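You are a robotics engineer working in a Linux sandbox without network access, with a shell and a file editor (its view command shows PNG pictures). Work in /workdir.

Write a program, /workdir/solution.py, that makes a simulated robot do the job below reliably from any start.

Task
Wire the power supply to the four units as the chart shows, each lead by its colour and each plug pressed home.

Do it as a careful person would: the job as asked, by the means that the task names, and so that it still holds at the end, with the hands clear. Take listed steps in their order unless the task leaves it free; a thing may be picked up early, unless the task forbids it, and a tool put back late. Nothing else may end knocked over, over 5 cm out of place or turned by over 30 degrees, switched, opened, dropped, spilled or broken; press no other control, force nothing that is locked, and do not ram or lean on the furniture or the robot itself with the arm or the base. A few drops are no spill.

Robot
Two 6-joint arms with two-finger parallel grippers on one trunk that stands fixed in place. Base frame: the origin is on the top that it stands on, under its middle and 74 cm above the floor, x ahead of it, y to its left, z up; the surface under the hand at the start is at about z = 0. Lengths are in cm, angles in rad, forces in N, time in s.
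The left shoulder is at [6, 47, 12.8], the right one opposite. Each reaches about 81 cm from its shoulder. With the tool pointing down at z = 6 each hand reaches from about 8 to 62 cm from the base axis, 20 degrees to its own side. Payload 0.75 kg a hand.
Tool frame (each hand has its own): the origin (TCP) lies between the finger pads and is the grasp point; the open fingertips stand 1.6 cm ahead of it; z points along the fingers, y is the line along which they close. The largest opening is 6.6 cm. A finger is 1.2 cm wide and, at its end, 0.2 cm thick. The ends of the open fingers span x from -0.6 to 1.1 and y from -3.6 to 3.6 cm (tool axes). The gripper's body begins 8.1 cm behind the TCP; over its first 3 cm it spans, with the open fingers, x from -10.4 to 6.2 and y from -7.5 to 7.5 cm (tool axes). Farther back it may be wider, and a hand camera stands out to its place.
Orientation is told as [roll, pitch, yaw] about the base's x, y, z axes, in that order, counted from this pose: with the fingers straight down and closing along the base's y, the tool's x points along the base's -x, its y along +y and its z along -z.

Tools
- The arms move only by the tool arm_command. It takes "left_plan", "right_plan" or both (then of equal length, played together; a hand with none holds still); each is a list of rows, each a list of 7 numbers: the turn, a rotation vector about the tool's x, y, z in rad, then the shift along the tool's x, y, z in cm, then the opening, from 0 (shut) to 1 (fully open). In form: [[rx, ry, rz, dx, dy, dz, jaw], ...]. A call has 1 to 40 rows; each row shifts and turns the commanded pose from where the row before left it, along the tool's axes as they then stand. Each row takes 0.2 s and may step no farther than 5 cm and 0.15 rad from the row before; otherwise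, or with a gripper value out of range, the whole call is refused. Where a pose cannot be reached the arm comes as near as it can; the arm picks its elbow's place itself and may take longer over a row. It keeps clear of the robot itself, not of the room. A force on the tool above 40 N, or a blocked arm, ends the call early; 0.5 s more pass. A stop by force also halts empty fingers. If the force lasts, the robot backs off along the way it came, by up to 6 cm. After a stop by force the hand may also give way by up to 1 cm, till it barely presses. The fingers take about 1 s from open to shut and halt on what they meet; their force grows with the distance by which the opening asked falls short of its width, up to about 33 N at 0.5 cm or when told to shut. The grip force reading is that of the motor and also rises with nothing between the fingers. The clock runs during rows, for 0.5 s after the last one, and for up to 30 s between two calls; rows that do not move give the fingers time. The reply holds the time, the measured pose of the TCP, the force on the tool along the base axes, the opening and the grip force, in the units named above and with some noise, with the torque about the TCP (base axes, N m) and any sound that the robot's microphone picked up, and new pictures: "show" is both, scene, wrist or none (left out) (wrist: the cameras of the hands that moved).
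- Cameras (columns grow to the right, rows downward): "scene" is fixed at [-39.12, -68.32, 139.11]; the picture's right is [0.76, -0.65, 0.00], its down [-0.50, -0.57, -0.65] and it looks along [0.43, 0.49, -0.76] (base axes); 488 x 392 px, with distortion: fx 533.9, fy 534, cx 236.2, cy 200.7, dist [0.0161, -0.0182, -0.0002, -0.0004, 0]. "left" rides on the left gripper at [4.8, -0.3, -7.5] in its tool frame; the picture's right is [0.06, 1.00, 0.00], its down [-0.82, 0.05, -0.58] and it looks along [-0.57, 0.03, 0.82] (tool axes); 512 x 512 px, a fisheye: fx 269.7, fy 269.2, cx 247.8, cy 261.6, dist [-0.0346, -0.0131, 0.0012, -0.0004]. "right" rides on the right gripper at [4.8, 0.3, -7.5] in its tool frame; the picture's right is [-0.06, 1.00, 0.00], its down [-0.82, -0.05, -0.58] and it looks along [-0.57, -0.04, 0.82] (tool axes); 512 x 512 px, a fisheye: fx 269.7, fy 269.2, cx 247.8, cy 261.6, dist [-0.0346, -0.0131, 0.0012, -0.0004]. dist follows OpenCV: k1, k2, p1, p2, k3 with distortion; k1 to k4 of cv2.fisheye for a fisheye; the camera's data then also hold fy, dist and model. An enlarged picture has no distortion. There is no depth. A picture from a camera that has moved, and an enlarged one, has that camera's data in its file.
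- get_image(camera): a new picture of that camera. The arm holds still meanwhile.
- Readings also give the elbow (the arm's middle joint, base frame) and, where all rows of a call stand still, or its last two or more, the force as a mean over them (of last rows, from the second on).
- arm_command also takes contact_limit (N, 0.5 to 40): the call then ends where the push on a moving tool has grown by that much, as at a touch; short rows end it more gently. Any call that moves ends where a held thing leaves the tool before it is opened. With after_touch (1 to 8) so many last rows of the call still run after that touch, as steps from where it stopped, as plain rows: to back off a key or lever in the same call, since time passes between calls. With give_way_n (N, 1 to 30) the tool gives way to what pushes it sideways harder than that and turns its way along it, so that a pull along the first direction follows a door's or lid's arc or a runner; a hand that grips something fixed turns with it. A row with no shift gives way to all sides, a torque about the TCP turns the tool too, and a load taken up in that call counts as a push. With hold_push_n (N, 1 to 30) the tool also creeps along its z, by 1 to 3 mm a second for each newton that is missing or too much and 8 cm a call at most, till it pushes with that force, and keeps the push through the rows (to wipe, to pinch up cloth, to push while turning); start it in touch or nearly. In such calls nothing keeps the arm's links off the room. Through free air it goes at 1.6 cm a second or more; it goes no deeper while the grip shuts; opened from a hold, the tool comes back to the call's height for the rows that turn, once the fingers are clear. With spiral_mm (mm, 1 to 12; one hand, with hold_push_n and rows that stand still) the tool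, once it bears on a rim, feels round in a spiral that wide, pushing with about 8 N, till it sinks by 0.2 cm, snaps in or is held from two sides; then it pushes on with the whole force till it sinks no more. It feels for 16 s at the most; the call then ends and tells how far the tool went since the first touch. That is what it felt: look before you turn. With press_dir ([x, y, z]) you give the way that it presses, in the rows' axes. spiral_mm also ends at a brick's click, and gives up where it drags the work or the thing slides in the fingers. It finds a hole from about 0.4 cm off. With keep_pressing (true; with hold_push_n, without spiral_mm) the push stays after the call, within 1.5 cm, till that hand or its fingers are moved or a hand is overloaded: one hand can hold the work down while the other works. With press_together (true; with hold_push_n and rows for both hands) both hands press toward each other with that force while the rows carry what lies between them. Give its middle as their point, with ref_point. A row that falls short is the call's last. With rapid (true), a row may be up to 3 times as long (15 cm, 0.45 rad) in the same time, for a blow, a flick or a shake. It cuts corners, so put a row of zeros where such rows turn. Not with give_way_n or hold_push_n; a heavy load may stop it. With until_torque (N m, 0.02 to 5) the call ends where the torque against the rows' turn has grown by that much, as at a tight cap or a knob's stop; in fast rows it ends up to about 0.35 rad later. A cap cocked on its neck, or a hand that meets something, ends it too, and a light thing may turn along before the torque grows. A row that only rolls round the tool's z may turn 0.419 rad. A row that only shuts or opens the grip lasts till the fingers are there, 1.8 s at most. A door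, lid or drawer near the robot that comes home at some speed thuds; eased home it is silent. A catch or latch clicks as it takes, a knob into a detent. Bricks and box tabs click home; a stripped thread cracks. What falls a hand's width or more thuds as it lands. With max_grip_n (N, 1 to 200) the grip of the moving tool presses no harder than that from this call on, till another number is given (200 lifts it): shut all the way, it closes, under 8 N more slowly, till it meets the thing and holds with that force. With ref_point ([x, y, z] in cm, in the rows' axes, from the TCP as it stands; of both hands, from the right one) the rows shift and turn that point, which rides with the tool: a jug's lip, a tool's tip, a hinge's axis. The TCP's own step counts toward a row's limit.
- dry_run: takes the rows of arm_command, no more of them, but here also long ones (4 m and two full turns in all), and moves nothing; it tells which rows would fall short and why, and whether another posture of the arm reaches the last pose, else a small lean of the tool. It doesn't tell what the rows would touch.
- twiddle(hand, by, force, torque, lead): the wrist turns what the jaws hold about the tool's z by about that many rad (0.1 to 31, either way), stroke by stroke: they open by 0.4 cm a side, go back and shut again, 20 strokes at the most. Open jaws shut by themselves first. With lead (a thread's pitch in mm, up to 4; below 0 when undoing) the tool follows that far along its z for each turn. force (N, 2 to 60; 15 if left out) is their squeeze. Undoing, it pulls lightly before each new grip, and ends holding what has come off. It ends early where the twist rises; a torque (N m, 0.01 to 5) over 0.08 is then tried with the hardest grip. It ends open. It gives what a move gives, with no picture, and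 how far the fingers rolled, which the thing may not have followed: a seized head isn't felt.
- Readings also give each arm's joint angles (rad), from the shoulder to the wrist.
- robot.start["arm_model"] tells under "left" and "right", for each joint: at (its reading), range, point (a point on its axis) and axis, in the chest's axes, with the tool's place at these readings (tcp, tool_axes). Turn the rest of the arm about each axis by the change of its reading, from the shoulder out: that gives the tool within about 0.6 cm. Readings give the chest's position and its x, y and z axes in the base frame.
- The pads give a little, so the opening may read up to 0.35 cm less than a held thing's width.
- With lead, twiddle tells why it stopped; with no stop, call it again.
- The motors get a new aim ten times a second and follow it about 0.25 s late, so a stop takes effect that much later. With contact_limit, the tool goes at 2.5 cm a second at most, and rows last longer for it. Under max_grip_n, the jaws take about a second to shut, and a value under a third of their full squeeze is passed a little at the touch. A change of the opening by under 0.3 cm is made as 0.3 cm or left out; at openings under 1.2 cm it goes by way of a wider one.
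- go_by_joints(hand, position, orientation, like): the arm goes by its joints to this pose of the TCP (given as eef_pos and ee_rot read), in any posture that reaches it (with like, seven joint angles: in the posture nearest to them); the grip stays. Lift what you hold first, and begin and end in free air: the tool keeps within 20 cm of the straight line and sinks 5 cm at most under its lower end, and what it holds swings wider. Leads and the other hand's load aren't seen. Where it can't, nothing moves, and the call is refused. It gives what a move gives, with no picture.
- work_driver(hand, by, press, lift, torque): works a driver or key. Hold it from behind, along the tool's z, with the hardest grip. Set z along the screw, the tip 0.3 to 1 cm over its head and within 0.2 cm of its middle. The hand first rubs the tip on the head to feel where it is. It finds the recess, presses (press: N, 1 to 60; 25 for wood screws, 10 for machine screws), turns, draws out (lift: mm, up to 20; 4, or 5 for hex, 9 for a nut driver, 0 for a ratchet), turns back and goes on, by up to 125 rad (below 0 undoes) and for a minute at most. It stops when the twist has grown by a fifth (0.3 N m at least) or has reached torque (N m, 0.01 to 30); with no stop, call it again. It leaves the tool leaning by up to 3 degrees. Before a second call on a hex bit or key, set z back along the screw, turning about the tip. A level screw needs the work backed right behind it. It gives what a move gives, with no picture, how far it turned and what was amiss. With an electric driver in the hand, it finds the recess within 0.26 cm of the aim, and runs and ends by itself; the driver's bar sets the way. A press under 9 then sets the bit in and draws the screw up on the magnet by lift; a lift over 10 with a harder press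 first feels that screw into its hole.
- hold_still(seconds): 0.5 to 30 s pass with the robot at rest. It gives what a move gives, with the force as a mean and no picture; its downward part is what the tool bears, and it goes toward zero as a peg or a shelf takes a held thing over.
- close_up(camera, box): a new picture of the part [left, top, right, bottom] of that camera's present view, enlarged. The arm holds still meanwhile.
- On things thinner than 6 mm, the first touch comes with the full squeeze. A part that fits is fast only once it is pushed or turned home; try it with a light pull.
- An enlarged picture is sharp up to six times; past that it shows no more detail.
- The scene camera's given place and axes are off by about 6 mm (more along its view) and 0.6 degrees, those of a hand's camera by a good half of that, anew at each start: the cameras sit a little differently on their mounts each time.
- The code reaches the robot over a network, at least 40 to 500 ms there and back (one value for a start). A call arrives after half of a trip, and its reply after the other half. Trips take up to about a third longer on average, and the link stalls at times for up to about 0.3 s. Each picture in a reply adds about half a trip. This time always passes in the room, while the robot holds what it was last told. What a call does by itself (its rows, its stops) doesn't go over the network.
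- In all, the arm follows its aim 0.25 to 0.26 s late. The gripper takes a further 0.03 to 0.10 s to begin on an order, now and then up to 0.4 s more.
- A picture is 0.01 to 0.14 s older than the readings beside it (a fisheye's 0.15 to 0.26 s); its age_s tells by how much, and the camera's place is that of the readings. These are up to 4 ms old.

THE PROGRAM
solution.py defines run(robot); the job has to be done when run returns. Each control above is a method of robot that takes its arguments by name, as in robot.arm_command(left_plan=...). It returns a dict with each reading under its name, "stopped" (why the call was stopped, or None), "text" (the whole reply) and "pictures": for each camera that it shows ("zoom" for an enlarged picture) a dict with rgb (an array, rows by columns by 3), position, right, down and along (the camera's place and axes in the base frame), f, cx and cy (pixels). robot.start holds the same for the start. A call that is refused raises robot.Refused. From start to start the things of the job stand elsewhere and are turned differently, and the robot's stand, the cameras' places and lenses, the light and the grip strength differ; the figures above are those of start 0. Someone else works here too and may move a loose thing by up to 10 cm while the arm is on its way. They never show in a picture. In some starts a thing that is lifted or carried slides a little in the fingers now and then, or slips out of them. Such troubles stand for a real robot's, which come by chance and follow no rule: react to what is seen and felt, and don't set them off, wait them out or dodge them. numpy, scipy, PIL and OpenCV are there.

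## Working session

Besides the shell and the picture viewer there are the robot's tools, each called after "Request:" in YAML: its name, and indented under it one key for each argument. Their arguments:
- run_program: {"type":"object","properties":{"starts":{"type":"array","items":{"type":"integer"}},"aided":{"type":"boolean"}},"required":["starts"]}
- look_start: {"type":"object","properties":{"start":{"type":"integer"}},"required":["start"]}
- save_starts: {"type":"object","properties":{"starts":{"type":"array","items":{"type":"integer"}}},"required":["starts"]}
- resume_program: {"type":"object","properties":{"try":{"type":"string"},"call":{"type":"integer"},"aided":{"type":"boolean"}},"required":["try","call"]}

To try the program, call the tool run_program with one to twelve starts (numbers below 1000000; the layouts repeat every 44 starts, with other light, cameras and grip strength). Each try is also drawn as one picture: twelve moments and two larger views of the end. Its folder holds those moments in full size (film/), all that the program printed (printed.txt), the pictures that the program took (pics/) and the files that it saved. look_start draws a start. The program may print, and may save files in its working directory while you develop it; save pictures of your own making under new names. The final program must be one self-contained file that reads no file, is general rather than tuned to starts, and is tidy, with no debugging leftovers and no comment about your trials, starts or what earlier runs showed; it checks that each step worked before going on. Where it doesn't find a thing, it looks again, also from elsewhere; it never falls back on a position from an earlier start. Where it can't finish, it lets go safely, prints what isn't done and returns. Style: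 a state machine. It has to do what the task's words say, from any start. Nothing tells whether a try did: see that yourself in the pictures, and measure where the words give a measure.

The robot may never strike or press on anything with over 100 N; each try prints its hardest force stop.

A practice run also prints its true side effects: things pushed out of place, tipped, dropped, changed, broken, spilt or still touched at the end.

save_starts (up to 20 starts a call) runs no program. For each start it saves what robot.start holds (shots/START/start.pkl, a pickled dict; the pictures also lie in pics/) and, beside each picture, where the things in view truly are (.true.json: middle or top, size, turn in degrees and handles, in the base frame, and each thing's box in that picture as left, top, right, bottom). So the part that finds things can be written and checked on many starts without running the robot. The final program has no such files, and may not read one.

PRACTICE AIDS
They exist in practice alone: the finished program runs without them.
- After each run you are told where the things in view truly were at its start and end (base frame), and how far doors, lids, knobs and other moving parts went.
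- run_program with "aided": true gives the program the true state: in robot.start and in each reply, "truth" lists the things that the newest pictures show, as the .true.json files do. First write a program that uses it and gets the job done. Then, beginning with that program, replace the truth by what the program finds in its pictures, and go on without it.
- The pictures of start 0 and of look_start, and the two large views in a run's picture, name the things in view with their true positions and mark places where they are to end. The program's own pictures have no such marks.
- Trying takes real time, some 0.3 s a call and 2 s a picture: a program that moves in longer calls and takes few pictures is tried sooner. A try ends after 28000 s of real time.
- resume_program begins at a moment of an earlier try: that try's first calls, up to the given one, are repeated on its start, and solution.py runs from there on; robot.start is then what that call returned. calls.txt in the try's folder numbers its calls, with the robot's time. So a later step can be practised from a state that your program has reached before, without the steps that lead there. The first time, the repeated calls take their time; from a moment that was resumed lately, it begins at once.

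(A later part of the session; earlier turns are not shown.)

```bash
cd /workdir && cat src/80_job.py
```

```text
# ---------------------------------------------------------------- the job

class State(Enum):
    FIND_BASE = auto()
    CALIBRATE = auto()
    READ_CHART = auto()
    SURVEY = auto()
    CHOOSE_LEAD = auto()
    FIND_PLUGS = auto()
    CHECK_CORD = auto()
    MAKE_PLAN = auto()
    PLAN_TUG = auto()
    PICK = auto()
    PINCH_CORD = auto()
    RAISE_BASE = auto()
    RELAY = auto()
    LOWER_BASE = auto()
    PIVOT = auto()
    CARRY = auto()
    INSERT = auto()
    PRESS = auto()
    RELEASE = auto()
    INSPECT = auto()
    FREE_CORD = auto()
    REGRIP = auto()
    VERIFY = auto()
    RECOVER = auto()
    FINISH = auto()


LOW_HOVER, ENTRY_DEPTH, HOME_GAP = 1.5, 0.22, 0.11
TOUCH_FORCE, ENTRY_FORCE, BUMP_FORCE, PRESS_FORCE, MOST_FORCE = 10.0, 13.0, 16.0, 23.0, 32.0
ROUNDS_PER_LEAD, ROUNDS_PER_SOCKET, MOST_SETBACKS = 24, 4, 50

# Where the pin feels for the hole: along the fingers and across them, from the place aimed at.
PECKS = ((0, 0), (0.28, 0), (-0.28, 0), (0, 0.22), (0, -0.22), (0.55, 0), (-0.55, 0))
# A plug that leans jams, so one that sticks is rocked by these steps along the fingers under a growing push.
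ROCKING = (0.0, 0.4, -0.8, 1.1, -1.4, 0.7)


def backed(pose, distance):
    return pose.shifted(-distance * pose.R[:, 2])


def outward(side):
    return np.array([1.0, 1.0 if side == "left" else -1.0, 1.0])


class Job:
    """The state machine. Each state's method checks its own work and returns the next state."""

    def __init__(self, robot):
        self.cell = Cell(robot)
        self.room, self.calibration = self.cell.room, self.cell.calibration
        self.arm = self.wiring = self.colour = self.tactics = self.plan = None
        self.number = self.seat = self.mouth = self.hold_on_base = None
        self.unhooked, self.failed_grasps, self.cord_in_way = set(), [], False
        self.unchecked, self.snapped, self.confirmed, self.verified = [], set(), set(), False
        self.base_found, self.calibrated, self.surveyed = False, set(), False
        self.hints = {colour: [] for colour in HUES}
        self.rounds = Counter()

    def run(self):
        state = State.FIND_BASE
        while state is not None:
            try:
                state = getattr(self, state.name.lower())()
            except (Setback, self.cell.robot.Refused) as setback:
                print(f"{state.name}: {setback}")
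                if isinstance(setback, Snag) and self.arm is not None and self.arm.held is not None:
                    self._doubt_twin()
                self.rounds["setbacks"] += 1
                fallback = State.RECOVER if self.rounds["setbacks"] < MOST_SETBACKS else State.FINISH
                state = None if state is State.FINISH else fallback

    # ------------------------------------------------------------ helpers

    def _park(self, arm):
        pose = Pose(tool_axes(0.0), outward(arm.side) * [30.0, 44.0, 30.0])
        if norm(arm.tool().p - pose.p) > 3:
            arm.travel(pose, FULL_OPENING)

    def _use(self, side):
        """Hands the work to that arm, with the other one out of its way."""
        if self.arm is not self.cell.arms[side]:
            self._park(self.cell.arms[side].other)
            self.arm = self.cell.arms[side]
        return self.arm

    def _nearest_arm(self, point):
        def distance(arm):
            return norm((point - arm.kinematics.shoulder)[:2]) - (10 if arm is self.arm else 0)

        return self._use(min(self.cell.arms.values(), key=distance).side)

    def _finder(self, views, colour=None):
        return PlugFinder(views, colour or self.colour, self.calibration.base())

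    def _open_sockets(self, colour):
        return [number for number in self.wiring[colour] if number not in self.room.seated]

    def _plausible(self, plug):
        """Rules out what floats in the air, unless it is very plain to see."""
        resting = plug.centre[2] < 3.2 or plug.score > 0.8 and self.room.to_base(plug.centre) < 2.5
        return plug.score > 0.7 and (resting or plug.score > 0.88 and self.room.to_base(plug.centre) < 10)

    def _stands_in(self, plug, number):
        """What is found near a seated plug is that plug itself, unless it is plainly seen to lie on its side."""
        apart = number not in self.room.seated or abs(plug.axis[2]) < 0.5 and plug.score > 0.85
        return norm(plug.centre - self.room.home(number).at(-0.3)) < (1.2 if apart else 3.5)

    def _doubt(self, number):
        self.confirmed.discard(number)
        self.unchecked += [] if number in self.unchecked else [number]

    def _doubt_twin(self):
        """A pull on the cord may have drawn the lead's seated plug out a little, so that one is pressed again."""
        for number in set(self.wiring[self.colour]) & set(self.room.seated):
            self.snapped.discard(number)
            self.rounds[number] = 0
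            self._doubt(number)

    def _note_plugs(self, views):
        """Brings the room's plugs up to date with the views; returns the loose ones that they show, by colour."""
        room, shown = self.room, {}

        def off_the_chart(point):
            return room.to_chart(np.linspace([view.pose.p for view in views], point, 30)).min() > 0.4

        for colour, sockets in self.wiring.items():
            finder = self._finder(views, colour)
            found = list(filter(self._plausible, finder.search(off_the_chart))) if self._open_sockets(colour) else []
            for number in sockets:
                standing = [plug for plug in found if self._stands_in(plug, number)]
                found = [plug for plug in found if plug not in standing]
                if standing and number not in room.seated:
                    room.seated[number] = colour
                    self._doubt(number)
            wanted = len(self._open_sockets(colour))
            shown[colour] = found[:wanted]
            kept = [plug for plug in room.loose[colour] if not finder.would_show(plug)]
            if colour != self.colour:
                found = [plug for plug in found if all(norm(plug.centre - old.centre) > 2.5 for old in kept)]
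            kept = [plug for plug in kept if all(norm(plug.centre - new.centre) > 2.5 for new in found)]
            known = found + kept if colour == self.colour else sorted(found + kept, key=lambda plug: -plug.score)
            room.loose[colour] = known[:wanted]
        return shown

    # ------------------------------------------------------------ getting to know the place

    def find_base(self):
        arms = self.cell.arms.values()
        self.base_found = self.rounds["setbacks"] == 0 and any(
            self.cell.find_base(arm, self.cell.first_picture(arm)) for arm in arms)
        for place, arm in itertools.product(([24.0, 24.0, 30.0], [32.0, 12.0, 28.0]), arms):
            if not self.base_found:
                start = arm.tool()
                arm.nudge(UP * max(0.0, place[2] - start.p[2]), stride=3.0)
                arm.glide([Pose(tool_axes(0.0), outward(arm.side) * place)], FULL_OPENING)
                self.base_found = self.cell.find_base(arm, self.cell.picture(arm))
        return State.CALIBRATE if self.base_found else State.FINISH

    def calibrate(self):
        """Sights the base from the most telling poses till each camera's place on its hand is known."""
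        for side in ("right", "left"):
            arm, sightings = self._use(side), 0
            for _ in range(7):
                if side in self.calibrated:
                    break
                targets = self.calibration.base()([[x, 0.0, TOP] for x in (0.0, -7.0 * outward(side)[1])])
                viewpoints = [pair for target in targets
                              for pair in self.cell.viewpoints(arm, target, 21.0, pitches=(35, 0, -35))]
                view = self.cell.visit(arm, [(0.3 * cost + 3 * np.log(self.calibration.doubt(side, pose)), pose)
                                             for cost, pose in viewpoints])
                sightings += view is not None and view.marks > 0
                if sightings >= 3 and self.calibration.doubt(side) < 0.13 or sightings >= 5:
                    self.calibrated.add(side)
            if sightings >= 3:
                self.calibrated.add(side)
            if side not in self.calibrated:
                raise Setback(f"the {side} camera does not make out the base")
        return State.READ_CHART

    def read_chart(self):
        arm, views = self._use("left"), []
        for x, distance in ((0, 34), (10, 30), (-10, 30), (18, 28), (-16, 28), (5, 40)):
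            target = self.calibration.base()([x, 21.0, 11.0])
            facing = self.calibration.base().R[:, 1]
            viewpoints = self.cell.viewpoints(arm, target, distance, pitches=(-20, -35))
            view = self.cell.visit(arm, [(cost + 6 * angle_between(pose.R[:2, 2], facing[:2]), pose)
                                         for cost, pose in viewpoints])
            views += [] if view is None else [view]
            chart = find_chart(views)
            if chart is not None and wiring_of(chart[1]) is not None:
                self.room.chart, self.wiring = chart[0], wiring_of(chart[1])
                return State.SURVEY
        raise Setback("the chart cannot be read")

    def survey(self):
        for x in (24.0, -26.0):
            target = self.calibration.base()([x, -8.0, 0.0])
            self._note_plugs(self.cell.look_round(self._nearest_arm(target), target, 32.0))
        self.surveyed = True
        return State.CHOOSE_LEAD

    # ------------------------------------------------------------ one plug after another

    def _may_be_hooked(self, colour):
        """Whether the lead lies so that its cord could run round one of the base's feet, and would tear if pulled."""
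        plugs = self.room.loose[colour]
        if colour in self.unhooked or len(self._open_sockets(colour)) < 2:
            return False
        return len(plugs) < 2 or self.room.foot_within(cord_between(*plugs), 3.5) is not None

    def choose_lead(self):
        """Hooked leads are freed first. Then come those of the inner supply sockets, the hardest to get at later."""
        if self.cell.heard.pop("pop", 0):
            for number in self.room.seated:
                self._doubt(number)
        if self.unchecked:
            return State.INSPECT
        waiting = [colour for colour in HUES if self._open_sockets(colour) and self.rounds[colour] < ROUNDS_PER_LEAD]
        if not waiting:
            return State.VERIFY

        def rank(colour):
            x = SOCKETS[self.wiring[colour][0], 0]
            return self.rounds[colour] // 8, colour in self.unhooked, len(self._open_sockets(colour)), abs(x), -x

        self.unhooked.update(colour for colour in HUES if not self._may_be_hooked(colour))
        self.colour = min(waiting, key=rank)
        self.rounds[self.colour] += 1
        self.verified = False
        return State.FIND_PLUGS

    def find_plugs(self):
        known = self.room.loose[self.colour]
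        places = ([np.mean([plug.centre for plug in known], axis=0)] if known else []) + self.hints[self.colour]
        sweep = self.calibration.base()([(x, y, 0.0) for x in (0, -20, 20, -36, 34) for y in (-14, 4)])
        for number in set(self.wiring[self.colour]) & set(self.room.seated):
            sweep = self.room.socket(number) * [1, 1, 0] + np.vstack([TOP * UP, 15 * level(np.arange(6) * np.pi / 3)])
        if places:
            sweep = sweep[np.argsort(norm(sweep - places[0], axis=1))]
        for target in places + list(sweep):
            for _ in range(2):
                shown = self._note_plugs(self.cell.look_round(self._nearest_arm(target), target, 22.0))[self.colour]
                if self.unchecked:
                    return State.INSPECT
                if not shown:
                    break
                middle = np.mean([plug.centre for plug in shown], axis=0)
                if norm(middle - target) > 10:
                    target = middle
                elif self._may_be_hooked(self.colour):
                    return State.CHECK_CORD
                else:
                    just_freed = self.plan is not None and self.plan.lift is not None
                    return State.MAKE_PLAN if just_freed or self.colour in self.unhooked else State.CHOOSE_LEAD
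        raise Setback(f"no loose {self.colour} plug is to be seen")

    def _trace_cord(self):
        """For each loose plug of the lead, the cord's run from it, which points are seen twice and which lie apart."""
        room, colour = self.room, self.colour
        target = np.mean([plug.at(RELIEF_END - 4) for plug in room.loose[colour]], axis=0)
        views = self.cell.look_round(self._nearest_arm(target), target, 24.0, count=3)
        if not self._note_plugs(views)[colour]:
            raise Setback(f"the {colour} plug is not where it was")
        tracer = CordTracer(views, colour, self.calibration.base())
        for plug in room.loose[colour]:
            run, sightings = tracer.trace(plug, room.twin(colour, plug))
            yield plug, run, sightings > 1, tracer.solitary(run)

    def _misses_near(self, plan, within_turn):
        offsets = [plan.grasp.pose.offset_to(pose) for pose in self.failed_grasps]
        return sum(norm(offset[:3]) < 2.0 and norm(offset[3:]) < within_turn for offset in offsets)

    def _adopt(self, plans):
        """Takes the cheapest plan, shunning grasps that have failed; returns whether there is one."""
        plans = [plan for plan in plans if self._misses_near(plan, np.pi) < 3]
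        self.plan = min(plans, key=lambda plan: plan.cost + 4 * self._misses_near(plan, 0.4), default=None)
        return self.plan is not None

    def check_cord(self):
        """Follows the cord and, if it runs round a foot under the base's plate, plans how to free it."""
        room, colour = self.room, self.colour
        _, run, sure, _ = next(self._trace_cord())
        if sure.mean() < 0.35 and len(room.loose[colour]) == 2:
            run = cord_between(*room.loose[colour])
        foot = room.foot_within(run, 1.6)
        if foot is None or room.under_plate(run).sum() < 4:
            self.unhooked.add(colour)
            return State.CHOOSE_LEAD
        self.tactics = Tactics(room, colour, self.wiring[colour], foot)
        if not self._adopt(self.tactics.freeing_plans()):
            raise Setback(f"the {colour} cord is caught behind a foot of the base")
        return State.PICK

    def make_plan(self):
        """A plug that is awkward to seat as it lies is first taken to a better spot."""
        self.tactics = Tactics(self.room, self.colour, self.wiring[self.colour])
        plans = self.tactics.direct_plans()
        if not self._adopt(plans) or self.plan.cost > 3 * RELAY_COST:
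            plans += self.tactics.pivoting_plans() + self.tactics.relay_plans()
        return State.PICK if self._adopt(plans) else State.PLAN_TUG

    def plan_tug(self):
        """A plug that the fingers cannot get round is to be moved by its cord."""
< truncated lines 310-482 >
...ose[self.colour].append(spot)
        self.room.tried_spots += [spot.centre] if self.hold_on_base is None else []
        arm.let_go()
        return State.CHOOSE_LEAD if self.hold_on_base is None else State.LOWER_BASE

    def pivot(self):
        """Leans the hand back while the table holds up the plug's tail, which turns the plug between the pads."""
        arm, tool = self.arm, self.arm.tool()
        arm.bear_down(tool, TOUCH_FORCE, tool.p[2] - 1.0)
        arm.swing((angle_between(tool.R[:, 2], -cord_side(tool.R)) - LOWEST_ANGLE) * tool.R[:, 1], arm.held.centre)
        arm.held = Plug(arm.held.centre, lying_grasp(PIVOT_ANGLE)[1].axis)
        arm.relax()
        arm.nudge(4.0 * UP, stride=2.0)
        self._check_hold()
        self._sight_held(self.cell.picture(arm))
        return State.CARRY

    def carry(self):
        """Takes the plug over its socket. A first plug goes high, and its twin is let down on a chosen spot."""
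        arm = self.arm
        for _, self.seat, descent, twin in self.tactics.deliveries(arm.side, arm.tool(), arm.held, self.number)[:12:2]:
            hover = self.seat.shifted(HOVER * UP)
            if descent is not None:
                self.room.loose[self.colour] = []
            way = arm.way_to(hover, anchor=self._anchor()) if descent is None \
                else arm.way_to(descent[0], heights=(HANG_HEIGHT, HANG_HEIGHT + 7))
            if way is not None:
                break
        else:
            raise Setback(f"the {self.colour} plug cannot be seated as it is held")
        if descent is None:
            arm.travel(hover, stride=2.5, way=way)
        else:
            self.hints[self.colour].insert(0, twin.centre)
            arm.travel(descent[0], stride=3.0, rest=5, way=way)
            self._check_hold()
            self.room.loose[self.colour] = [twin]
            arm.glide(descent[1:2], stride=1.0)
            arm.glide(descent[2:] + [hover], stride=1.8)
        self._check_hold()
        self.cell.heard.pop("snap", 0)
        self.cord_in_way = False
        return State.INSERT

    # ------------------------------------------------------------ seating a plug

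    def _over(self, place, gap):
        """The tool's pose with the held plug upright and its pin's tip that far above place."""
        return seating_pose(self.arm.held, Plug(place + (PIN_TIP + gap) * UP, -UP), self.seat.R)

    def _cord_at_mouth(self, views):
        """The side on which another lead's cord seems to lie right by the socket's mouth; None if there is none."""
        misfit, side = min((CordTracer(views, colour, self.calibration.base()).passing(self.room.socket(self.number))
                            for colour in HUES if colour != self.colour), key=by_cost)
        return side if misfit < 0.3 else None

    def _take_sight(self):
        """Looks where the socket's mouth is by the arm's own reckoning, and at the held plug."""
        view = self.cell.look(self.arm)
        self.mouth = self.arm.reckoning(view)(self.room.socket(self.number))
        self.cord_in_way |= self._cord_at_mouth([view]) is not None
        return self._sight_held(view)

    def _take_aim(self):
        """Comes down to hover over the socket, till two looks in a row agree on the pin."""
        arm = self.arm
        self._take_sight()
        for _ in range(3):
            if not arm.planner.allows(self._over(self.mouth, -HOME_DEPTH), arm.opening()):
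                raise Setback(f"the {self.colour} plug has turned too far in the fingers")
            arm.steer(self._over(self.mouth, LOW_HOVER), stride=2.0)
            self._check_hold()
            if self._take_sight() < 0.35:
                return

    def _peck(self, place):
        """Lowers the pin onto place, steering as it goes; returns the height at which a light push leaves its tip."""
        arm, over = self.arm, self._over(place, 0.0)
        for gap in (0.7, 0.4, 0.25, 0.25, 0.2, 0.2):
            off = arm.tool().offset_to(over.shifted(gap * UP))
            miss = arm.plug().tip - place
            if miss[2] < 0.45 and norm(miss[:2]) < 0.09:
                break
            arm.nudge(0.75 * (gap * UP - miss), 0.75 * off[3:] * (gap > 0.3))
        arm.bear_down(over, ENTRY_FORCE, over.p[2] - 2 * ENTRY_DEPTH)
        return arm.plug().tip[2]

    def insert(self):
        arm, felt = self.arm, []
        self.rounds["aims"] += 1
        if self.rounds["aims"] > 3:
            raise Setback(f"the {self.colour} plug does not go into socket {SOCKET_NAMES[self.number]}")
        self._take_aim()
        closing = self.seat.R[:, 1]
        for ahead, aside in PECKS[:3 if self.rounds["aims"] == 1 else None]:
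            place = self.mouth + ahead * np.cross(closing, UP) + aside * closing
            place[2] = max(felt, default=place[2])
            felt.append(self._peck(place))
            if felt[-1] < place[2] - ENTRY_DEPTH or self.cell.heard["snap"]:
                self.mouth = place
                return State.PRESS
            arm.relax()
            arm.nudge(1.0 * UP)
        arm.nudge(2.0 * UP)
        return State.INSERT

    def press(self):
        """Pushes the plug down till it has snapped home and sinks no more, or else slips in the fingers."""
        arm, over, heard = self.arm, self._over(self.mouth, 0.0), self.cell.heard
        home = over.p[2] - HOME_DEPTH
        try:
            arm.bear_down(over, PRESS_FORCE, home - 0.3)
            for step, sway in enumerate(ROCKING):
                gap = arm.tool().p[2] - home
                if gap < -0.3 or heard["snap"] and not arm.sinking and (gap < 0.07 or step > 2):
                    break
                arm.lean(np.clip(MOST_FORCE - arm.push(), 0, 3.0), np.r_[sway * cord_side(over.R), 0, 0, 0])
        except Setback as setback:
            print(f"PRESS: {setback}")
        arm.relax()
        if not heard["snap"] and np.isfinite(self._take_sight()) and arm.holds_plug() \
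                and arm.plug().tip[2] > self.mouth[2] - ENTRY_DEPTH:
            arm.nudge(3.0 * UP)
            return State.INSERT
        return State.RELEASE

    def release(self):
        """A plug that was not heard to snap home, or may stand on a cord, is to be inspected."""
        self.room.seated[self.number] = self.colour
        self.room.tried_spots = []
        self._doubt(self.number)
        if self.cell.heard.pop("snap", 0):
            self.snapped.add(self.number)
            if not self.cord_in_way:
                self.unchecked.remove(self.number)
                self.confirmed.add(self.number)
        self.arm.let_go()
        return State.CHOOSE_LEAD

    def _sight_seated(self, view):
        """The plug that stands in the socket as an enlarged picture shows it; None if it shows none."""
        home = self.room.home(self.number)
        finder = self._finder([self.cell.close_up(self.arm, view, home.at(-0.4), 2.8)])
        seen = finder.fit(Guesses([home, Plug(home.at(-0.4), -UP)], np.diag([0.08, 0.08, 0.5]), 0.15, PIN_TIP))
        if seen.score < 0.6:
            return None
        seen = finder.sharpen(seen)
        sight, miss = seen.at(BODY_FRONT) - view.pose.p, home.centre - seen.at(BODY_FRONT)
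        shift = sight * (miss[:2] @ sight[:2]) / (sight[:2] @ sight[:2])
        seen = seen.moved(Pose(p=shift))
        stands = angle_between(seen.axis, -UP) < rad(30) and seen.at(BODY_FRONT)[2] > TOP - 0.6
        return seen if stands and norm((miss - shift)[:2]) < 0.4 and norm(shift) < 1.5 else None

    def _views_of(self, plug):
        """Views of the plug from the side that also show the base's print: from here if that will do, then others."""
        arm, lines = self.arm, []
        camera = arm.tool() @ self.calibration.mount(arm.side)
        line = plug.centre - camera.p
        if norm(line) < 30 and 0.25 < -unit(line)[2] < 0.8 and angle_between(line, camera.R[:, 2]) < rad(40):
            lines.append(line)
            yield self.cell.look(arm)
        for _ in range(3):
            arm = self._nearest_arm(plug.centre)
            view = self.cell.visit(arm, self.cell.viewpoints(arm, plug.centre, 24.0, taken=lines, pitches=(-25, 64)))
            if view is not None:
                lines.append(plug.centre - view.pose.p)
                yield view

    def inspect(self):
        """Looks, from as many sides as it takes, whether a plug stands in its socket with its shoulder on the top."""
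        number = self.number = min(self.unchecked, key=lambda n: norm(self.room.socket(n) - self.arm.tool().p))
        self.colour, self.cord_in_way, gaps = self.room.seated[number], False, []
        for view in self._views_of(self.room.home(number)):
            plug = self._sight_seated(view) if view.marks else None
            gaps += [] if plug is None else [plug.at(BODY_FRONT)[2] - TOP]
            self.cord_in_way |= self._cord_at_mouth([view]) is not None
            if abs(sum(gaps) - len(gaps) * HOME_GAP) > 0.12:
                break
        self.unchecked.remove(number)
        if not gaps:
            del self.room.seated[number]
            self.snapped.discard(number)
            self.hints[self.colour].insert(0, self.room.socket(number))
        elif np.mean(gaps) < HOME_GAP and (number in self.snapped or self.rounds[number]):
            self.confirmed.add(number)
        elif self.rounds[number] < ROUNDS_PER_SOCKET:
            self.rounds[number] += 1
            self.verified = False
            self._doubt(number)
            return State.FREE_CORD if self.cord_in_way else State.REGRIP
        return State.CHOOSE_LEAD

    def free_cord(self):
        """Rakes a cord out from under the plug's shoulder; the fingertips just clear the top, or they would stick."""
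        mouth = self.room.socket(self.number)
        views = self.cell.look_round(self._nearest_arm(mouth), mouth, 22.0)
        toward = self._cord_at_mouth(views) if views else None
        options = [] if toward is None else [(cost + 2 * (arm is not self.arm), arm.side, pose, way)
                                             for arm in self.cell.arms.values()
                                             for cost, pose, way in arm.planner.rakes(self.number, toward)]
        if options:
            _, side, pose, way = min(options, key=by_cost)
            start = self._come_near(self._use(side), pose, PINCH_OPENING)
            self.arm.grip(NARROW_OPENING)
            for ahead in (0.0, 0.0, 0.7, 1.4, 2.1, 2.7, 3.3, 3.3):
                self.arm.steer(start.shifted(ahead * way + 0.1 * UP), 0.8)
            self.arm.let_go()
        return State.REGRIP

    def regrip(self):
        """Takes a plug that stands proud by its strain relief, where the fingers cannot slide down it."""
        options = []
        for arm, held in itertools.product(self.cell.arms.values(), map(held_by_relief, SEATING_ANGLES[:4])):
            costs, R, p = arm.planner.seatings(self.number, held)
            costs += 2 * (arm is not self.arm) + 0.5 * norm(rotvec_of(R @ arm.tool().R.T), axis=1)
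            options.append((costs.min(), arm.side, held, Pose(R[costs.argmin()], p[costs.argmin()])))
        cost, side, held, self.seat = min(options, key=by_cost)
        if np.isinf(cost):
            raise Setback(f"the plug in socket {SOCKET_NAMES[self.number]} is out of the hands' reach")
        arm = self._use(side)
        arm.travel(backed(self.seat.shifted(0.5 * UP), APPROACH), PINCH_OPENING)
        for gaps in ((3.0,), (1.2, 0.3, 0.0), (0.0, 0.0)):
            view = self.cell.look(arm)
            plug = self._sight_seated(view)
            if plug is None:
                raise Setback(f"the plug in socket {SOCKET_NAMES[self.number]} is not to be seen")
            self.mouth, relief = arm.reckoning(view)([self.room.socket(self.number), plug.at(RELIEF_GRIP)])
            for gap in gaps:
                arm.steer(backed(Pose(self.seat.R, relief - self.seat.R @ held.at(RELIEF_GRIP)), gap), 0.85)
        arm.grip(0.0)
        if arm.opening() < 0.35:
            raise Setback(f"the fingers missed the plug in socket {SOCKET_NAMES[self.number]}")
        arm.held = Plug(arm.tool().local(relief) * [1, 0, 1] - RELIEF_GRIP * held.axis, held.axis)
        return State.PRESS

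    # ------------------------------------------------------------ ending

    def verify(self):
        """Looks over the finished wiring, and has each plug inspected that does not show where it belongs."""
        if self.verified:
            return State.FINISH
        self.verified = True
        middle = self.calibration.base()(TOP * UP)
        views = self.cell.look_round(self._nearest_arm(middle), middle, 32.0)
        for number, colour in self.room.seated.items():
            body = self.room.home(number).at(np.array([-0.9, 0.0, 0.9]))
            if not any(np.all(view.sample(view.colour_depth(colour), view.pixels(body), -9) > 0) for view in views):
                self._doubt(number)
        return State.CHOOSE_LEAD

    def _clear_hand(self):
        """Lets down what the working hand still holds, and takes the hand away from the work."""
        arm = self.arm
        if arm.held is not None and arm.holds():
            arm.feel(-arm.planner.drop(arm.tool(), arm.opening(), arm.held) * UP)
        if arm.tool().p[2] < 12 or arm.jaw == 0:
            arm.let_go()

    def recover(self):
        """Frees the hands, laying down what they hold, and takes up the work where it stands."""
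        arm = self.arm
        if arm is None:
            return State.CALIBRATE if self.base_found else State.FIND_BASE
        if arm.held is not None:
            self.hints[self.colour].insert(0, arm.tool().p * [1, 1, 0])
            self.rounds["rescues"] += 1
            if arm.holds() and self.rounds["rescues"] < 3 and self.plan.lift is None and not self.cell.heard["pop"]:
                arm.relax()
                arm.nudge(3.0 * UP, stride=2.0)
                spot = self.tactics.resting_place(arm.side, arm.plug(), grasp_angle(arm.held), self.plan.overhang)[1]
                self.plan = self.plan._replace(socket=None, spot=spot)
                if spot is not None:
                    return State.RELAY
        self._clear_hand()
        if self.hold_on_base is not None:
            return State.LOWER_BASE
        if len(self.calibrated) < 2:
            return State.CALIBRATE
        if self.wiring is None:
            return State.READ_CHART
        return State.CHOOSE_LEAD if self.surveyed else State.SURVEY

    def finish(self):
        for number, name in enumerate(SOCKET_NAMES):
            if number not in self.confirmed:
                print(f"Not done: socket {name} has no plug that is seen to be home.")
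        if self.arm is not None and self.arm.jaw == 0:
            self._clear_hand()
        if self.hold_on_base is not None:
            self.lower_base()
        for arm in self.cell.arms.values() if self.base_found else ():
            self._park(arm)
        return None


def run(robot):
    Job(robot).run()
```

```bash
cd /workdir && sed -n 305,486p src/80_job.py
```

```text
            plans += self.tactics.pivoting_plans() + self.tactics.relay_plans()
        return State.PICK if self._adopt(plans) else State.PLAN_TUG

    def plan_tug(self):
        """A plug that the fingers cannot get round is to be moved by its cord."""
        if not self._adopt([plan for plug, run, sure, apart in self._trace_cord()
                            for plan in self.tactics.tugging_plans(plug, run, sure & apart)]):
            self.failed_grasps.clear()
            raise Setback(f"the {self.colour} lead is out of the hands' reach")
        return State.PINCH_CORD

    def _sight_loose(self, plug, enlarged):
        """The plug as the hand's camera now shows it; it may have moved, as the hand pushes its cord."""
        view, twin = self.cell.picture(self.arm), self.room.twin(self.colour, self.plan.plug)
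        finder = self._finder([view]).without(twin)
        seen = finder.fit(Guesses([plug], np.diag([1.0, 1.0, 0.25]), 0.3))
        if seen.score < 0.8:
            seen = max([seen] + finder.search(lambda point: norm(point - plug.centre) < 7),
                       key=lambda other: other.score - 0.06 * abs(other.centre[2] - plug.centre[2]))
        if enlarged:
            finder = self._finder([self.cell.close_up(self.arm, view, seen.centre, 2.8)]).without(twin)
            seen = finder.sharpen(finder.fit(Guesses([seen], 0.6, 0.2)))
        if seen.score < 0.7 or angle_between(seen.axis, self.plan.plug.axis) > 0.7:
            raise Setback(f"the {self.colour} plug is not where it was")
        return seen.settled(view.pose.p)

    def _adapted(self, grasp, plug):
        """That grasp of the plug as it now lies, at another angle if need be."""
        for change in rad([0, 6, -6, 12, -12, 20, 30]) * np.sign(grasp.angle):
            pose = grasp_pose(plug, grasp.pose.R[:, 1], grasp.angle + change, grasp.opening)
            if self.arm.planner.allows(pose, grasp.opening, self.plan.plug.centre):
                return grasp._replace(pose=pose, angle=grasp.angle + change)
        raise Setback(f"the {self.colour} plug lies too close to something")

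    def _is_round(self, plug, grasp, slack):
        """Whether the fingers stand round the plug as in that grasp, and deep enough, give or take the slack.

        A lead that has taken many rounds has to do with a shallower grasp."""
        tool, deepest = self.arm.tool(), min(bite(plug.moved(grasp.pose.inverse())), 0.65)
        least = 0.0 if self.plan.socket is None else np.interp(self.rounds[self.colour], [4, 7], [0.34, 0.1])
        ahead, aside, _ = np.abs(grasp.pose.local(tool.p))
        return ahead < slack and aside < 0.2 + slack and norm(grasp.pose.offset_to(tool)[3:]) < 0.4 * slack \
            and bite(plug.moved(tool.inverse())) > max((2 - 4 * slack) * deepest, least)

    def _reach_round(self):
        """Steers the open fingers round the planned plug by sight, the more slowly if it moves; returns the plug."""
        arm, plug, grasp = self.arm, self.plan.plug, self.plan.grasp
        gap, strayed, bumps = APPROACH, False, 0
        for stage in range(9):
            before, plug = plug, self._sight_loose(plug, enlarged=gap <= 0)
            grasp = self._adapted(grasp, plug)
            off, pressing = grasp.pose.local(arm.tool().p), arm.push() > BUMP_FORCE
            strayed |= stage > 1 and norm((plug.centre - before.centre)[:2]) > 0.4
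            if gap <= 0 and self._is_round(plug, grasp, 0.45 if stage > 4 or pressing or strayed else 0.3):
                return plug
            bumps += pressing
            if bumps > 1:
                raise Setback(f"the fingers meet something beside the {self.colour} plug")
            if pressing:
                arm.relax()
            restless = norm(plug.centre - before.centre) > 0.6 or abs(off[1]) > grasp.opening / 2 - 0.7
            gaps = (3.0,) if stage == 0 else (1.5,) if pressing or restless and (stage < 4 or abs(off[1]) > 0.6) \
                else (1.2, 0.3, 0.0) if gap > 2 else (0.3, 0.0) if gap > 0 else (-0.1,)
            for gap in gaps:
                arm.steer(backed(grasp.pose, gap), 1.0 if gap > 1 else 0.8)
                if arm.push() > BUMP_FORCE:
                    gap = 0.0
                    break
        raise Setback(f"the {self.colour} plug keeps moving away")

    def _take_up(self, held, height):
        """Notes that the planned grasp has come off, and lifts the plug."""
        self.failed_grasps.pop()
        self.arm.held, self.number = held, self.plan.socket
        self.rounds["aims"] = self.rounds["rescues"] = 0
        self.room.loose[self.colour].remove(self.plan.plug)
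        self.hints[self.colour] = [self.plan.plug.centre]
        self.arm.nudge(height * UP, stride=2.0)
        if self.cell.heard["pop"]:
            raise Setback(f"another lead has come up with the {self.colour} one")

    def pick(self):
        self.failed_grasps.append(self.plan.grasp.pose)
        arm = self._use(self.plan.side)
        arm.travel(backed(self.plan.grasp.pose, APPROACH), self.plan.grasp.opening)
        held = self._reach_round().moved(arm.tool().inverse())
        arm.grip(0.0)
        if not arm.holds_plug():
            raise Setback(f"the fingers did not close on the {self.colour} plug alone")
        self._take_up(held, 4.0)
        self._check_hold()
        if self.plan.spot is None:
            return State.CARRY
        return State.RELAY if self.plan.lift is None else State.RAISE_BASE

    def _come_near(self, arm, pose, opening):
        """Steers the open fingers by sight to just short of pose; returns that pose by the arm's own reckoning."""
        arm.travel(backed(pose, APPROACH), opening)
        goal = arm.reckoning(self.cell.look(arm)) @ pose
        for gap in (4.5, 3.0, 1.5, 0.4):
            arm.steer(backed(goal, gap), 0.9)
        return goal

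    def pinch_cord(self):
        """Takes the cord near the plug, which from then on is taken to stand straight out from the fingers."""
        grasp, overhang = self.plan.grasp, self.plan.overhang
        self.failed_grasps.append(grasp.pose)
        arm = self._use(self.plan.side)
        goal = self._come_near(arm, grasp.pose, grasp.opening)
        arm.bear_down(goal, TOUCH_FORCE, goal.p[2] - 0.1)
        arm.grip(0.0)
        if not arm.holds(thickest=0.7 if overhang < 5 else 0.32):
            raise Setback(f"the fingers did not close on the {self.colour} cord alone")
        axis = np.array([np.sin(grasp.angle), 0.0, np.cos(grasp.angle)])
        self._take_up(Plug(UP + overhang * axis, axis), overhang + 4.0)
        return State.RELAY

    def raise_base(self):
        """The other hand takes one of the units and tilts the base, till the foot is clear of the cord."""
        helper, lift = self.arm.other, self.plan.lift
        self.hold_on_base = self.calibration.base() @ lift.grip
        helper.travel(self.hold_on_base.shifted(APPROACH * UP), UNIT_OPENING)
        for gaps in ((2.5,), (1.6, 1.4, 0.5, 0.0)):
            base = helper.reckoning(self.cell.look(helper)) @ self.calibration.base()
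            for gap in gaps:
                helper.steer((base @ lift.grip).shifted(gap * UP), 0.9)
        helper.grip(0.0)
        self.hold_on_base = helper.aim
        if not helper.holds(5.2, 6.0):
            raise Setback("the fingers did not close on the unit")
        if not helper.heave(base @ lift.tilt @ base.inverse() @ helper.tool()) or not helper.holds(5.2):
            raise Setback("the base does not lift")
        return State.RELAY

    def lower_base(self):
        helper, hold = self.arm.other, self.hold_on_base
        if helper.holds():
            back = helper.aim.offset_to(hold)
            with suppress(Setback):
                helper.nudge(back[:3], back[3:], stride=0.4)
        if helper.tool().p[2] < hold.p[2] + 4:
            helper.relax()
            helper.grip(UNIT_OPENING)
            helper.nudge(APPROACH * UP, stride=2.0)
        self.hold_on_base = None
        self._park(helper)
        return State.FIND_PLUGS

    def _check_hold(self):
        if not self.arm.holds_plug():
            raise Setback(f"the {self.colour} plug has slipped in the fingers")

    def _sight_held(self, view):
        """Finds how the plug sits in the fingers; returns how far the pin is from where it was thought to be."""
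        arm = self.arm
        to_view = arm.reckoning(view).inverse() @ arm.tool()
        guess = arm.held.moved(to_view)
        seen = self._finder([self.cell.close_up(arm, view, guess.at(0.2), 2.8)]).held(guess, to_view)
        if seen is None:
            return np.inf
        arm.held = seen.moved(to_view.inverse())
        return norm(seen.tip - guess.tip)

    def _anchor(self):
        """Where the held plug's cord ends, if that is known."""
        return next((twin.at(RELIEF_END) for twin in self.room.plugs(self.colour)), None)

    def relay(self):
        """Lays the held plug down on the planned spot."""
        arm, spot, overhang = self.arm, self.plan.spot, self.plan.overhang
        turned = turn(UP * heading_of(spot.axis)) @ lying_grasp(grasp_angle(arm.held))[0].R
        pose = seating_pose(arm.held, spot, turned)
        arm.travel(pose.shifted((3.0 + overhang) * UP + 0.5 * overhang * spot.axis), anchor=self._anchor(), stride=2.5)
        for gap in (1.0, 0.15):
            arm.steer(pose.shifted(gap * UP), 0.9)
        if self.plan.socket is not None:
            return State.PIVOT
        self.room.loose[self.colour].append(spot)
        self.room.tried_spots += [spot.centre] if self.hold_on_base is None else []
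        arm.let_go()
        return State.CHOOSE_LEAD if self.hold_on_base is None else State.LOWER_BASE
```

```bash
cd /workdir && cat src/70_arm.py
```

```text
# ---------------------------------------------------------------- moving an arm

SNAG_FORCE, HEAVIEST = 19.0, 37.0


class Setback(Exception):
    """A step did not come off as planned."""


class Snag(Setback):
    """Something has held the hand back on its way."""


def reading_of(reply, side):
    R = Rotation.from_euler("xyz", reply[side + "_ee_rot"]).as_matrix() @ FINGERS_DOWN
    return Pose(R, reply[side + "_eef_pos"])


def row_between(start, end, jaw):
    step = start.inverse() @ end
    return [float(value) for value in (*rotvec_of(step.R), *step.p, jaw)]


class Arm:
    """Moves one arm to true poses. aim is the commanded pose, which the soft joints trail."""

    def __init__(self, cell, side):
        self.cell, self.side = cell, side
        self.kinematics = cell.calibration.kinematics[side]
        self.aim, self.aim_is_sure = self.reading(), True
        self.jaw = min(1.0, self.opening() / FULL_OPENING)
        self.held, self.sinking = None, False

    @property
    def other(self):
        return self.cell.arms[SIDES[1 - SIDES.index(self.side)]]

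    @property
    def planner(self):
        return Planner(self.cell.room.beside(self.other.kinematics, self.other.tool()), self.kinematics)

    def reading(self):
        return reading_of(self.cell.reply, self.side)

    def joints(self):
        return np.array(self.cell.reply[self.side + "_joint angles"])[JOINTS]

    def opening(self):
        return self.cell.reply[self.side + "_opening"]

    def force(self):
        """The force on the tool, friction included."""
        return np.array(self.cell.reply[self.side + "_contact_force"])

    def push(self):
        return self.force()[2]

    def tool(self):
        return self.cell.calibration.tool(self.side, self.reading(), self.joints())

    def plug(self):
        return self.held.moved(self.tool())

    def _aim_for(self, pose):
        q = self.kinematics.solve(pose.R, pose.p)[0] - self.cell.calibration.offsets(self.side)
        return self.kinematics.forward(q)[0]

    def _command(self, rows, **options):
        """Plays the rows. A stop takes the commanded poses of both arms back to where the tools are."""
        reply = self.cell.reply = self.cell.call("arm_command", **{self.side + "_plan": rows}, **options)
        self.jaw = rows[-1][6]
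        if reply["stopped"] or "out of reach" in reply["text"]:
            for arm in self.cell.arms.values():
                arm.aim, arm.aim_is_sure = arm.reading(), False
            raise (Snag if reply["stopped"] else Setback)(f"the {self.side} arm was stopped")

    def _follow(self, aims, opening=None, stride=4.0, rest=0, **options):
        """Commands the aims in turn, in rows of at most stride that ease in and out."""
        jaw = self.jaw if opening is None else opening / FULL_OPENING
        aims = [self.aim] + aims
        offsets = np.array([a.offset_to(b) for a, b in zip(aims, aims[1:])])
        lengths = np.maximum(norm(offsets[:, :3], axis=1) / stride, norm(offsets[:, 3:], axis=1) / 0.14) + 1e-6
        marks = np.r_[0, np.cumsum(lengths)]
        pace = np.ones(int(marks[-1]) + 1) if marks[-1] < 2 else np.r_[0.5, np.ones(int(marks[-1])), 0.5]
        steps = [self.aim]
        for mark in np.cumsum(pace) / pace.sum() * marks[-1]:
            k = min(np.searchsorted(marks, mark) - 1, len(lengths) - 1)
            steps.append(aims[k].nudged(offsets[k] * (mark - marks[k]) / lengths[k]))
        steps += [steps[-1]] * rest
        for first in range(0, len(steps) - 1, 40):
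            part = steps[first:first + 41]
            self.aim = part[-1]
            self._command([row_between(a, b, jaw) for a, b in zip(part, part[1:])], **options)

    def nudge(self, shift, spin=(0, 0, 0), stride=1.0, **options):
        """Shifts and turns the commanded pose (base axes)."""
        self._follow([self.aim.nudged(np.r_[shift, spin])], stride=stride, **options)

    def feel(self, shift):
        """Shifts slowly, stopping where something holds the hand back; returns whether it got through."""
        try:
            self.nudge(shift, stride=2.0, contact_limit=SNAG_FORCE + float(np.clip(self.force() @ unit(shift), -8, 5)))
        except Setback:
            return False
        return True

    def slip_out(self, caught=False):
        """Lifts the empty hand out from among the cords; where it catches in one, it moves aside first."""
        for attempt in range(caught, 7):
            moment = np.array(self.cell.reply[self.side + "_moment"])
            sidesteps = self.planner.sidesteps(self.tool(), self.opening(), moment) if attempt else []
            if len(sidesteps):
                self.feel(sidesteps[(attempt - 1) // 2 % len(sidesteps)])
            rise = self.planner.way_up(self.tool(), self.opening(), 6.0 if attempt else 0.0)
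            if norm(rise) < 1 or self.feel(rise):
                return

    def swing(self, spin, point):
        """Turns the hand about that point (tool frame)."""
        hinge, turns = self.aim(point), [turn(share * spin) for share in (0.25, 0.5, 0.75, 1.0)]
        self._follow([Pose(R, hinge - R @ hinge) @ self.aim for R in turns], stride=0.5)

    def steer(self, pose, gain=1.0, stride=1.5):
        """Moves the commanded pose by what the tool still lacks of pose."""
        offset = gain * self.tool().offset_to(pose)
        self.nudge(offset[:3], offset[3:], stride=stride)

    def glide(self, poses, opening=None, stride=3.0, rest=0):
        """Goes straight from pose to pose, without regard to the room."""
        self._follow([self._aim_for(pose) for pose in poses], opening, stride, rest)

    def way_to(self, pose, opening=0.0, **limits):
        return self.planner.route(self.tool(), pose, max(opening, self.opening()), self.held, **limits)

    def travel(self, pose, opening=None, stride=4.0, rest=0, way=None, **limits):
        """Goes to pose by a free way. If the held plug's cord catches, the hand goes back the way it came."""
        way = way or self.way_to(pose, opening or 0.0, **limits)
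        if way is None:
            raise Setback(f"the {self.side} arm has no free way")
        self._regain_aim()
        try:
            self.glide(way, opening, stride, rest)
            if norm((self.tool().p - pose.p) * [1, 1, 0.4]) > 1.8:
                raise Snag(f"the {self.side} arm is held back")
        except Snag:
            if self.held is None:
                self.slip_out(caught=True)
            else:
                got_to = np.argmin([norm(self.tool().offset_to(step) * [1, 1, 1, 15, 15, 15]) for step in way])
                self.glide(way[got_to::-1], stride=2.5)
            raise

    def grip(self, opening):
        self._command([[0.0] * 6 + [opening / FULL_OPENING]])

    def let_go(self):
        self.held = None
        with suppress(Setback):
            self.relax()
        self.grip(PINCH_OPENING)
        try:
            self.nudge(self.planner.retreat(self.tool()), stride=2.0)
        except Setback:
            self.relax()
        self.slip_out()

    def holds(self, thinnest=0.1, thickest=FULL_OPENING):
        return self.jaw == 0 and thinnest < self.opening() < thickest

    def holds_plug(self):
        return self.holds(0.95, 1.35)

    def reckoning(self, view):
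        """Takes places as the view shows them to where the arm's own readings put them."""
        return self.tool() @ self.cell.calibration.mount(self.side) @ view.pose.inverse()

    def relax(self):
        """Takes the commanded pose back to where the tool is, so that it no longer presses."""
        if not self.aim_is_sure:
            try:
                self._command([[0.0] * 3 + (-0.15 * UP @ self.tool().R).tolist() + [self.jaw]] * 4, contact_limit=0.5)
            except Setback:
                return
        self._follow([self.reading()], stride=0.5)

    def lean(self, more, offset):
        """Presses down by so many newtons more while the commanded pose also moves by offset."""
        step, height = offset + self.kinematics.give(self.joints(), -more * UP), self.tool().p[2]
        self.nudge(step[:3], step[3:], stride=0.5)
        self.sinking = self.tool().p[2] < height - 0.05

    def bear_down(self, over, force, lowest):
        """Presses down with that force, kept plumb over that pose, unless the tool sinks to the height lowest."""
        for _ in range(5):
            lacking = force - self.push()
            if self.tool().p[2] < lowest or lacking < 2.0:
                return
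            self.lean(min(lacking, 6.5), 0.8 * self.tool().offset_to(over) * [1, 1, 0, 1, 1, 1])

    def heave(self, goal):
        """Pulls up ever harder till the load follows, and then on to the height of goal; returns whether it got there.

        The load can pivot between the pads; the wrist follows the rest of its turn."""
        start, more, rise = self.tool(), 20.0, 0.0
        shift, spin = np.split(start.offset_to(goal), 2)
        spin -= (spin @ start.R[:, 1]) * start.R[:, 1]
        way = np.r_[shift + np.cross(spin, self.kinematics.hand * start.R[:, 2]), spin] / shift[2]
        for _ in range(20):
            before, aside = self.tool().p[2], self.force() * [1, 1, 0]
            self.lean(-more, rise * way + self.kinematics.give(self.joints(), 0.3 * aside * (norm(aside) > 8)))
            if self.tool().p[2] > goal.p[2] - 0.15 or self.push() < -HEAVIEST:
                break
            rise = np.clip(self.tool().p[2] - before, 0, min(0.3, goal.p[2] - self.tool().p[2]))
            more = 6.0 if self.tool().p[2] < start.p[2] + 0.15 else 4.0 - 10 * rise
        return self.tool().p[2] > goal.p[2] - 0.3

    def _regain_aim(self):
        """Names the commanded pose outright where a stop has reset it or the wrist has flipped over."""
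        read = self.reading()
        q = self.kinematics.solve(read.R, read.p)[0]
        if self.aim_is_sure and np.abs(q - self.joints()).max() < 0.5:
            return
        try:
            self.cell.reply = self.cell.call(
                "go_by_joints", hand=self.side, position=read.p.tolist(), like=np.insert(q, 2, 0.0).tolist(),
                orientation=Rotation.from_matrix(read.R @ FINGERS_DOWN).as_euler("xyz").tolist())
            self.aim, self.aim_is_sure = read, True
        except self.cell.robot.Refused:
            pass
```

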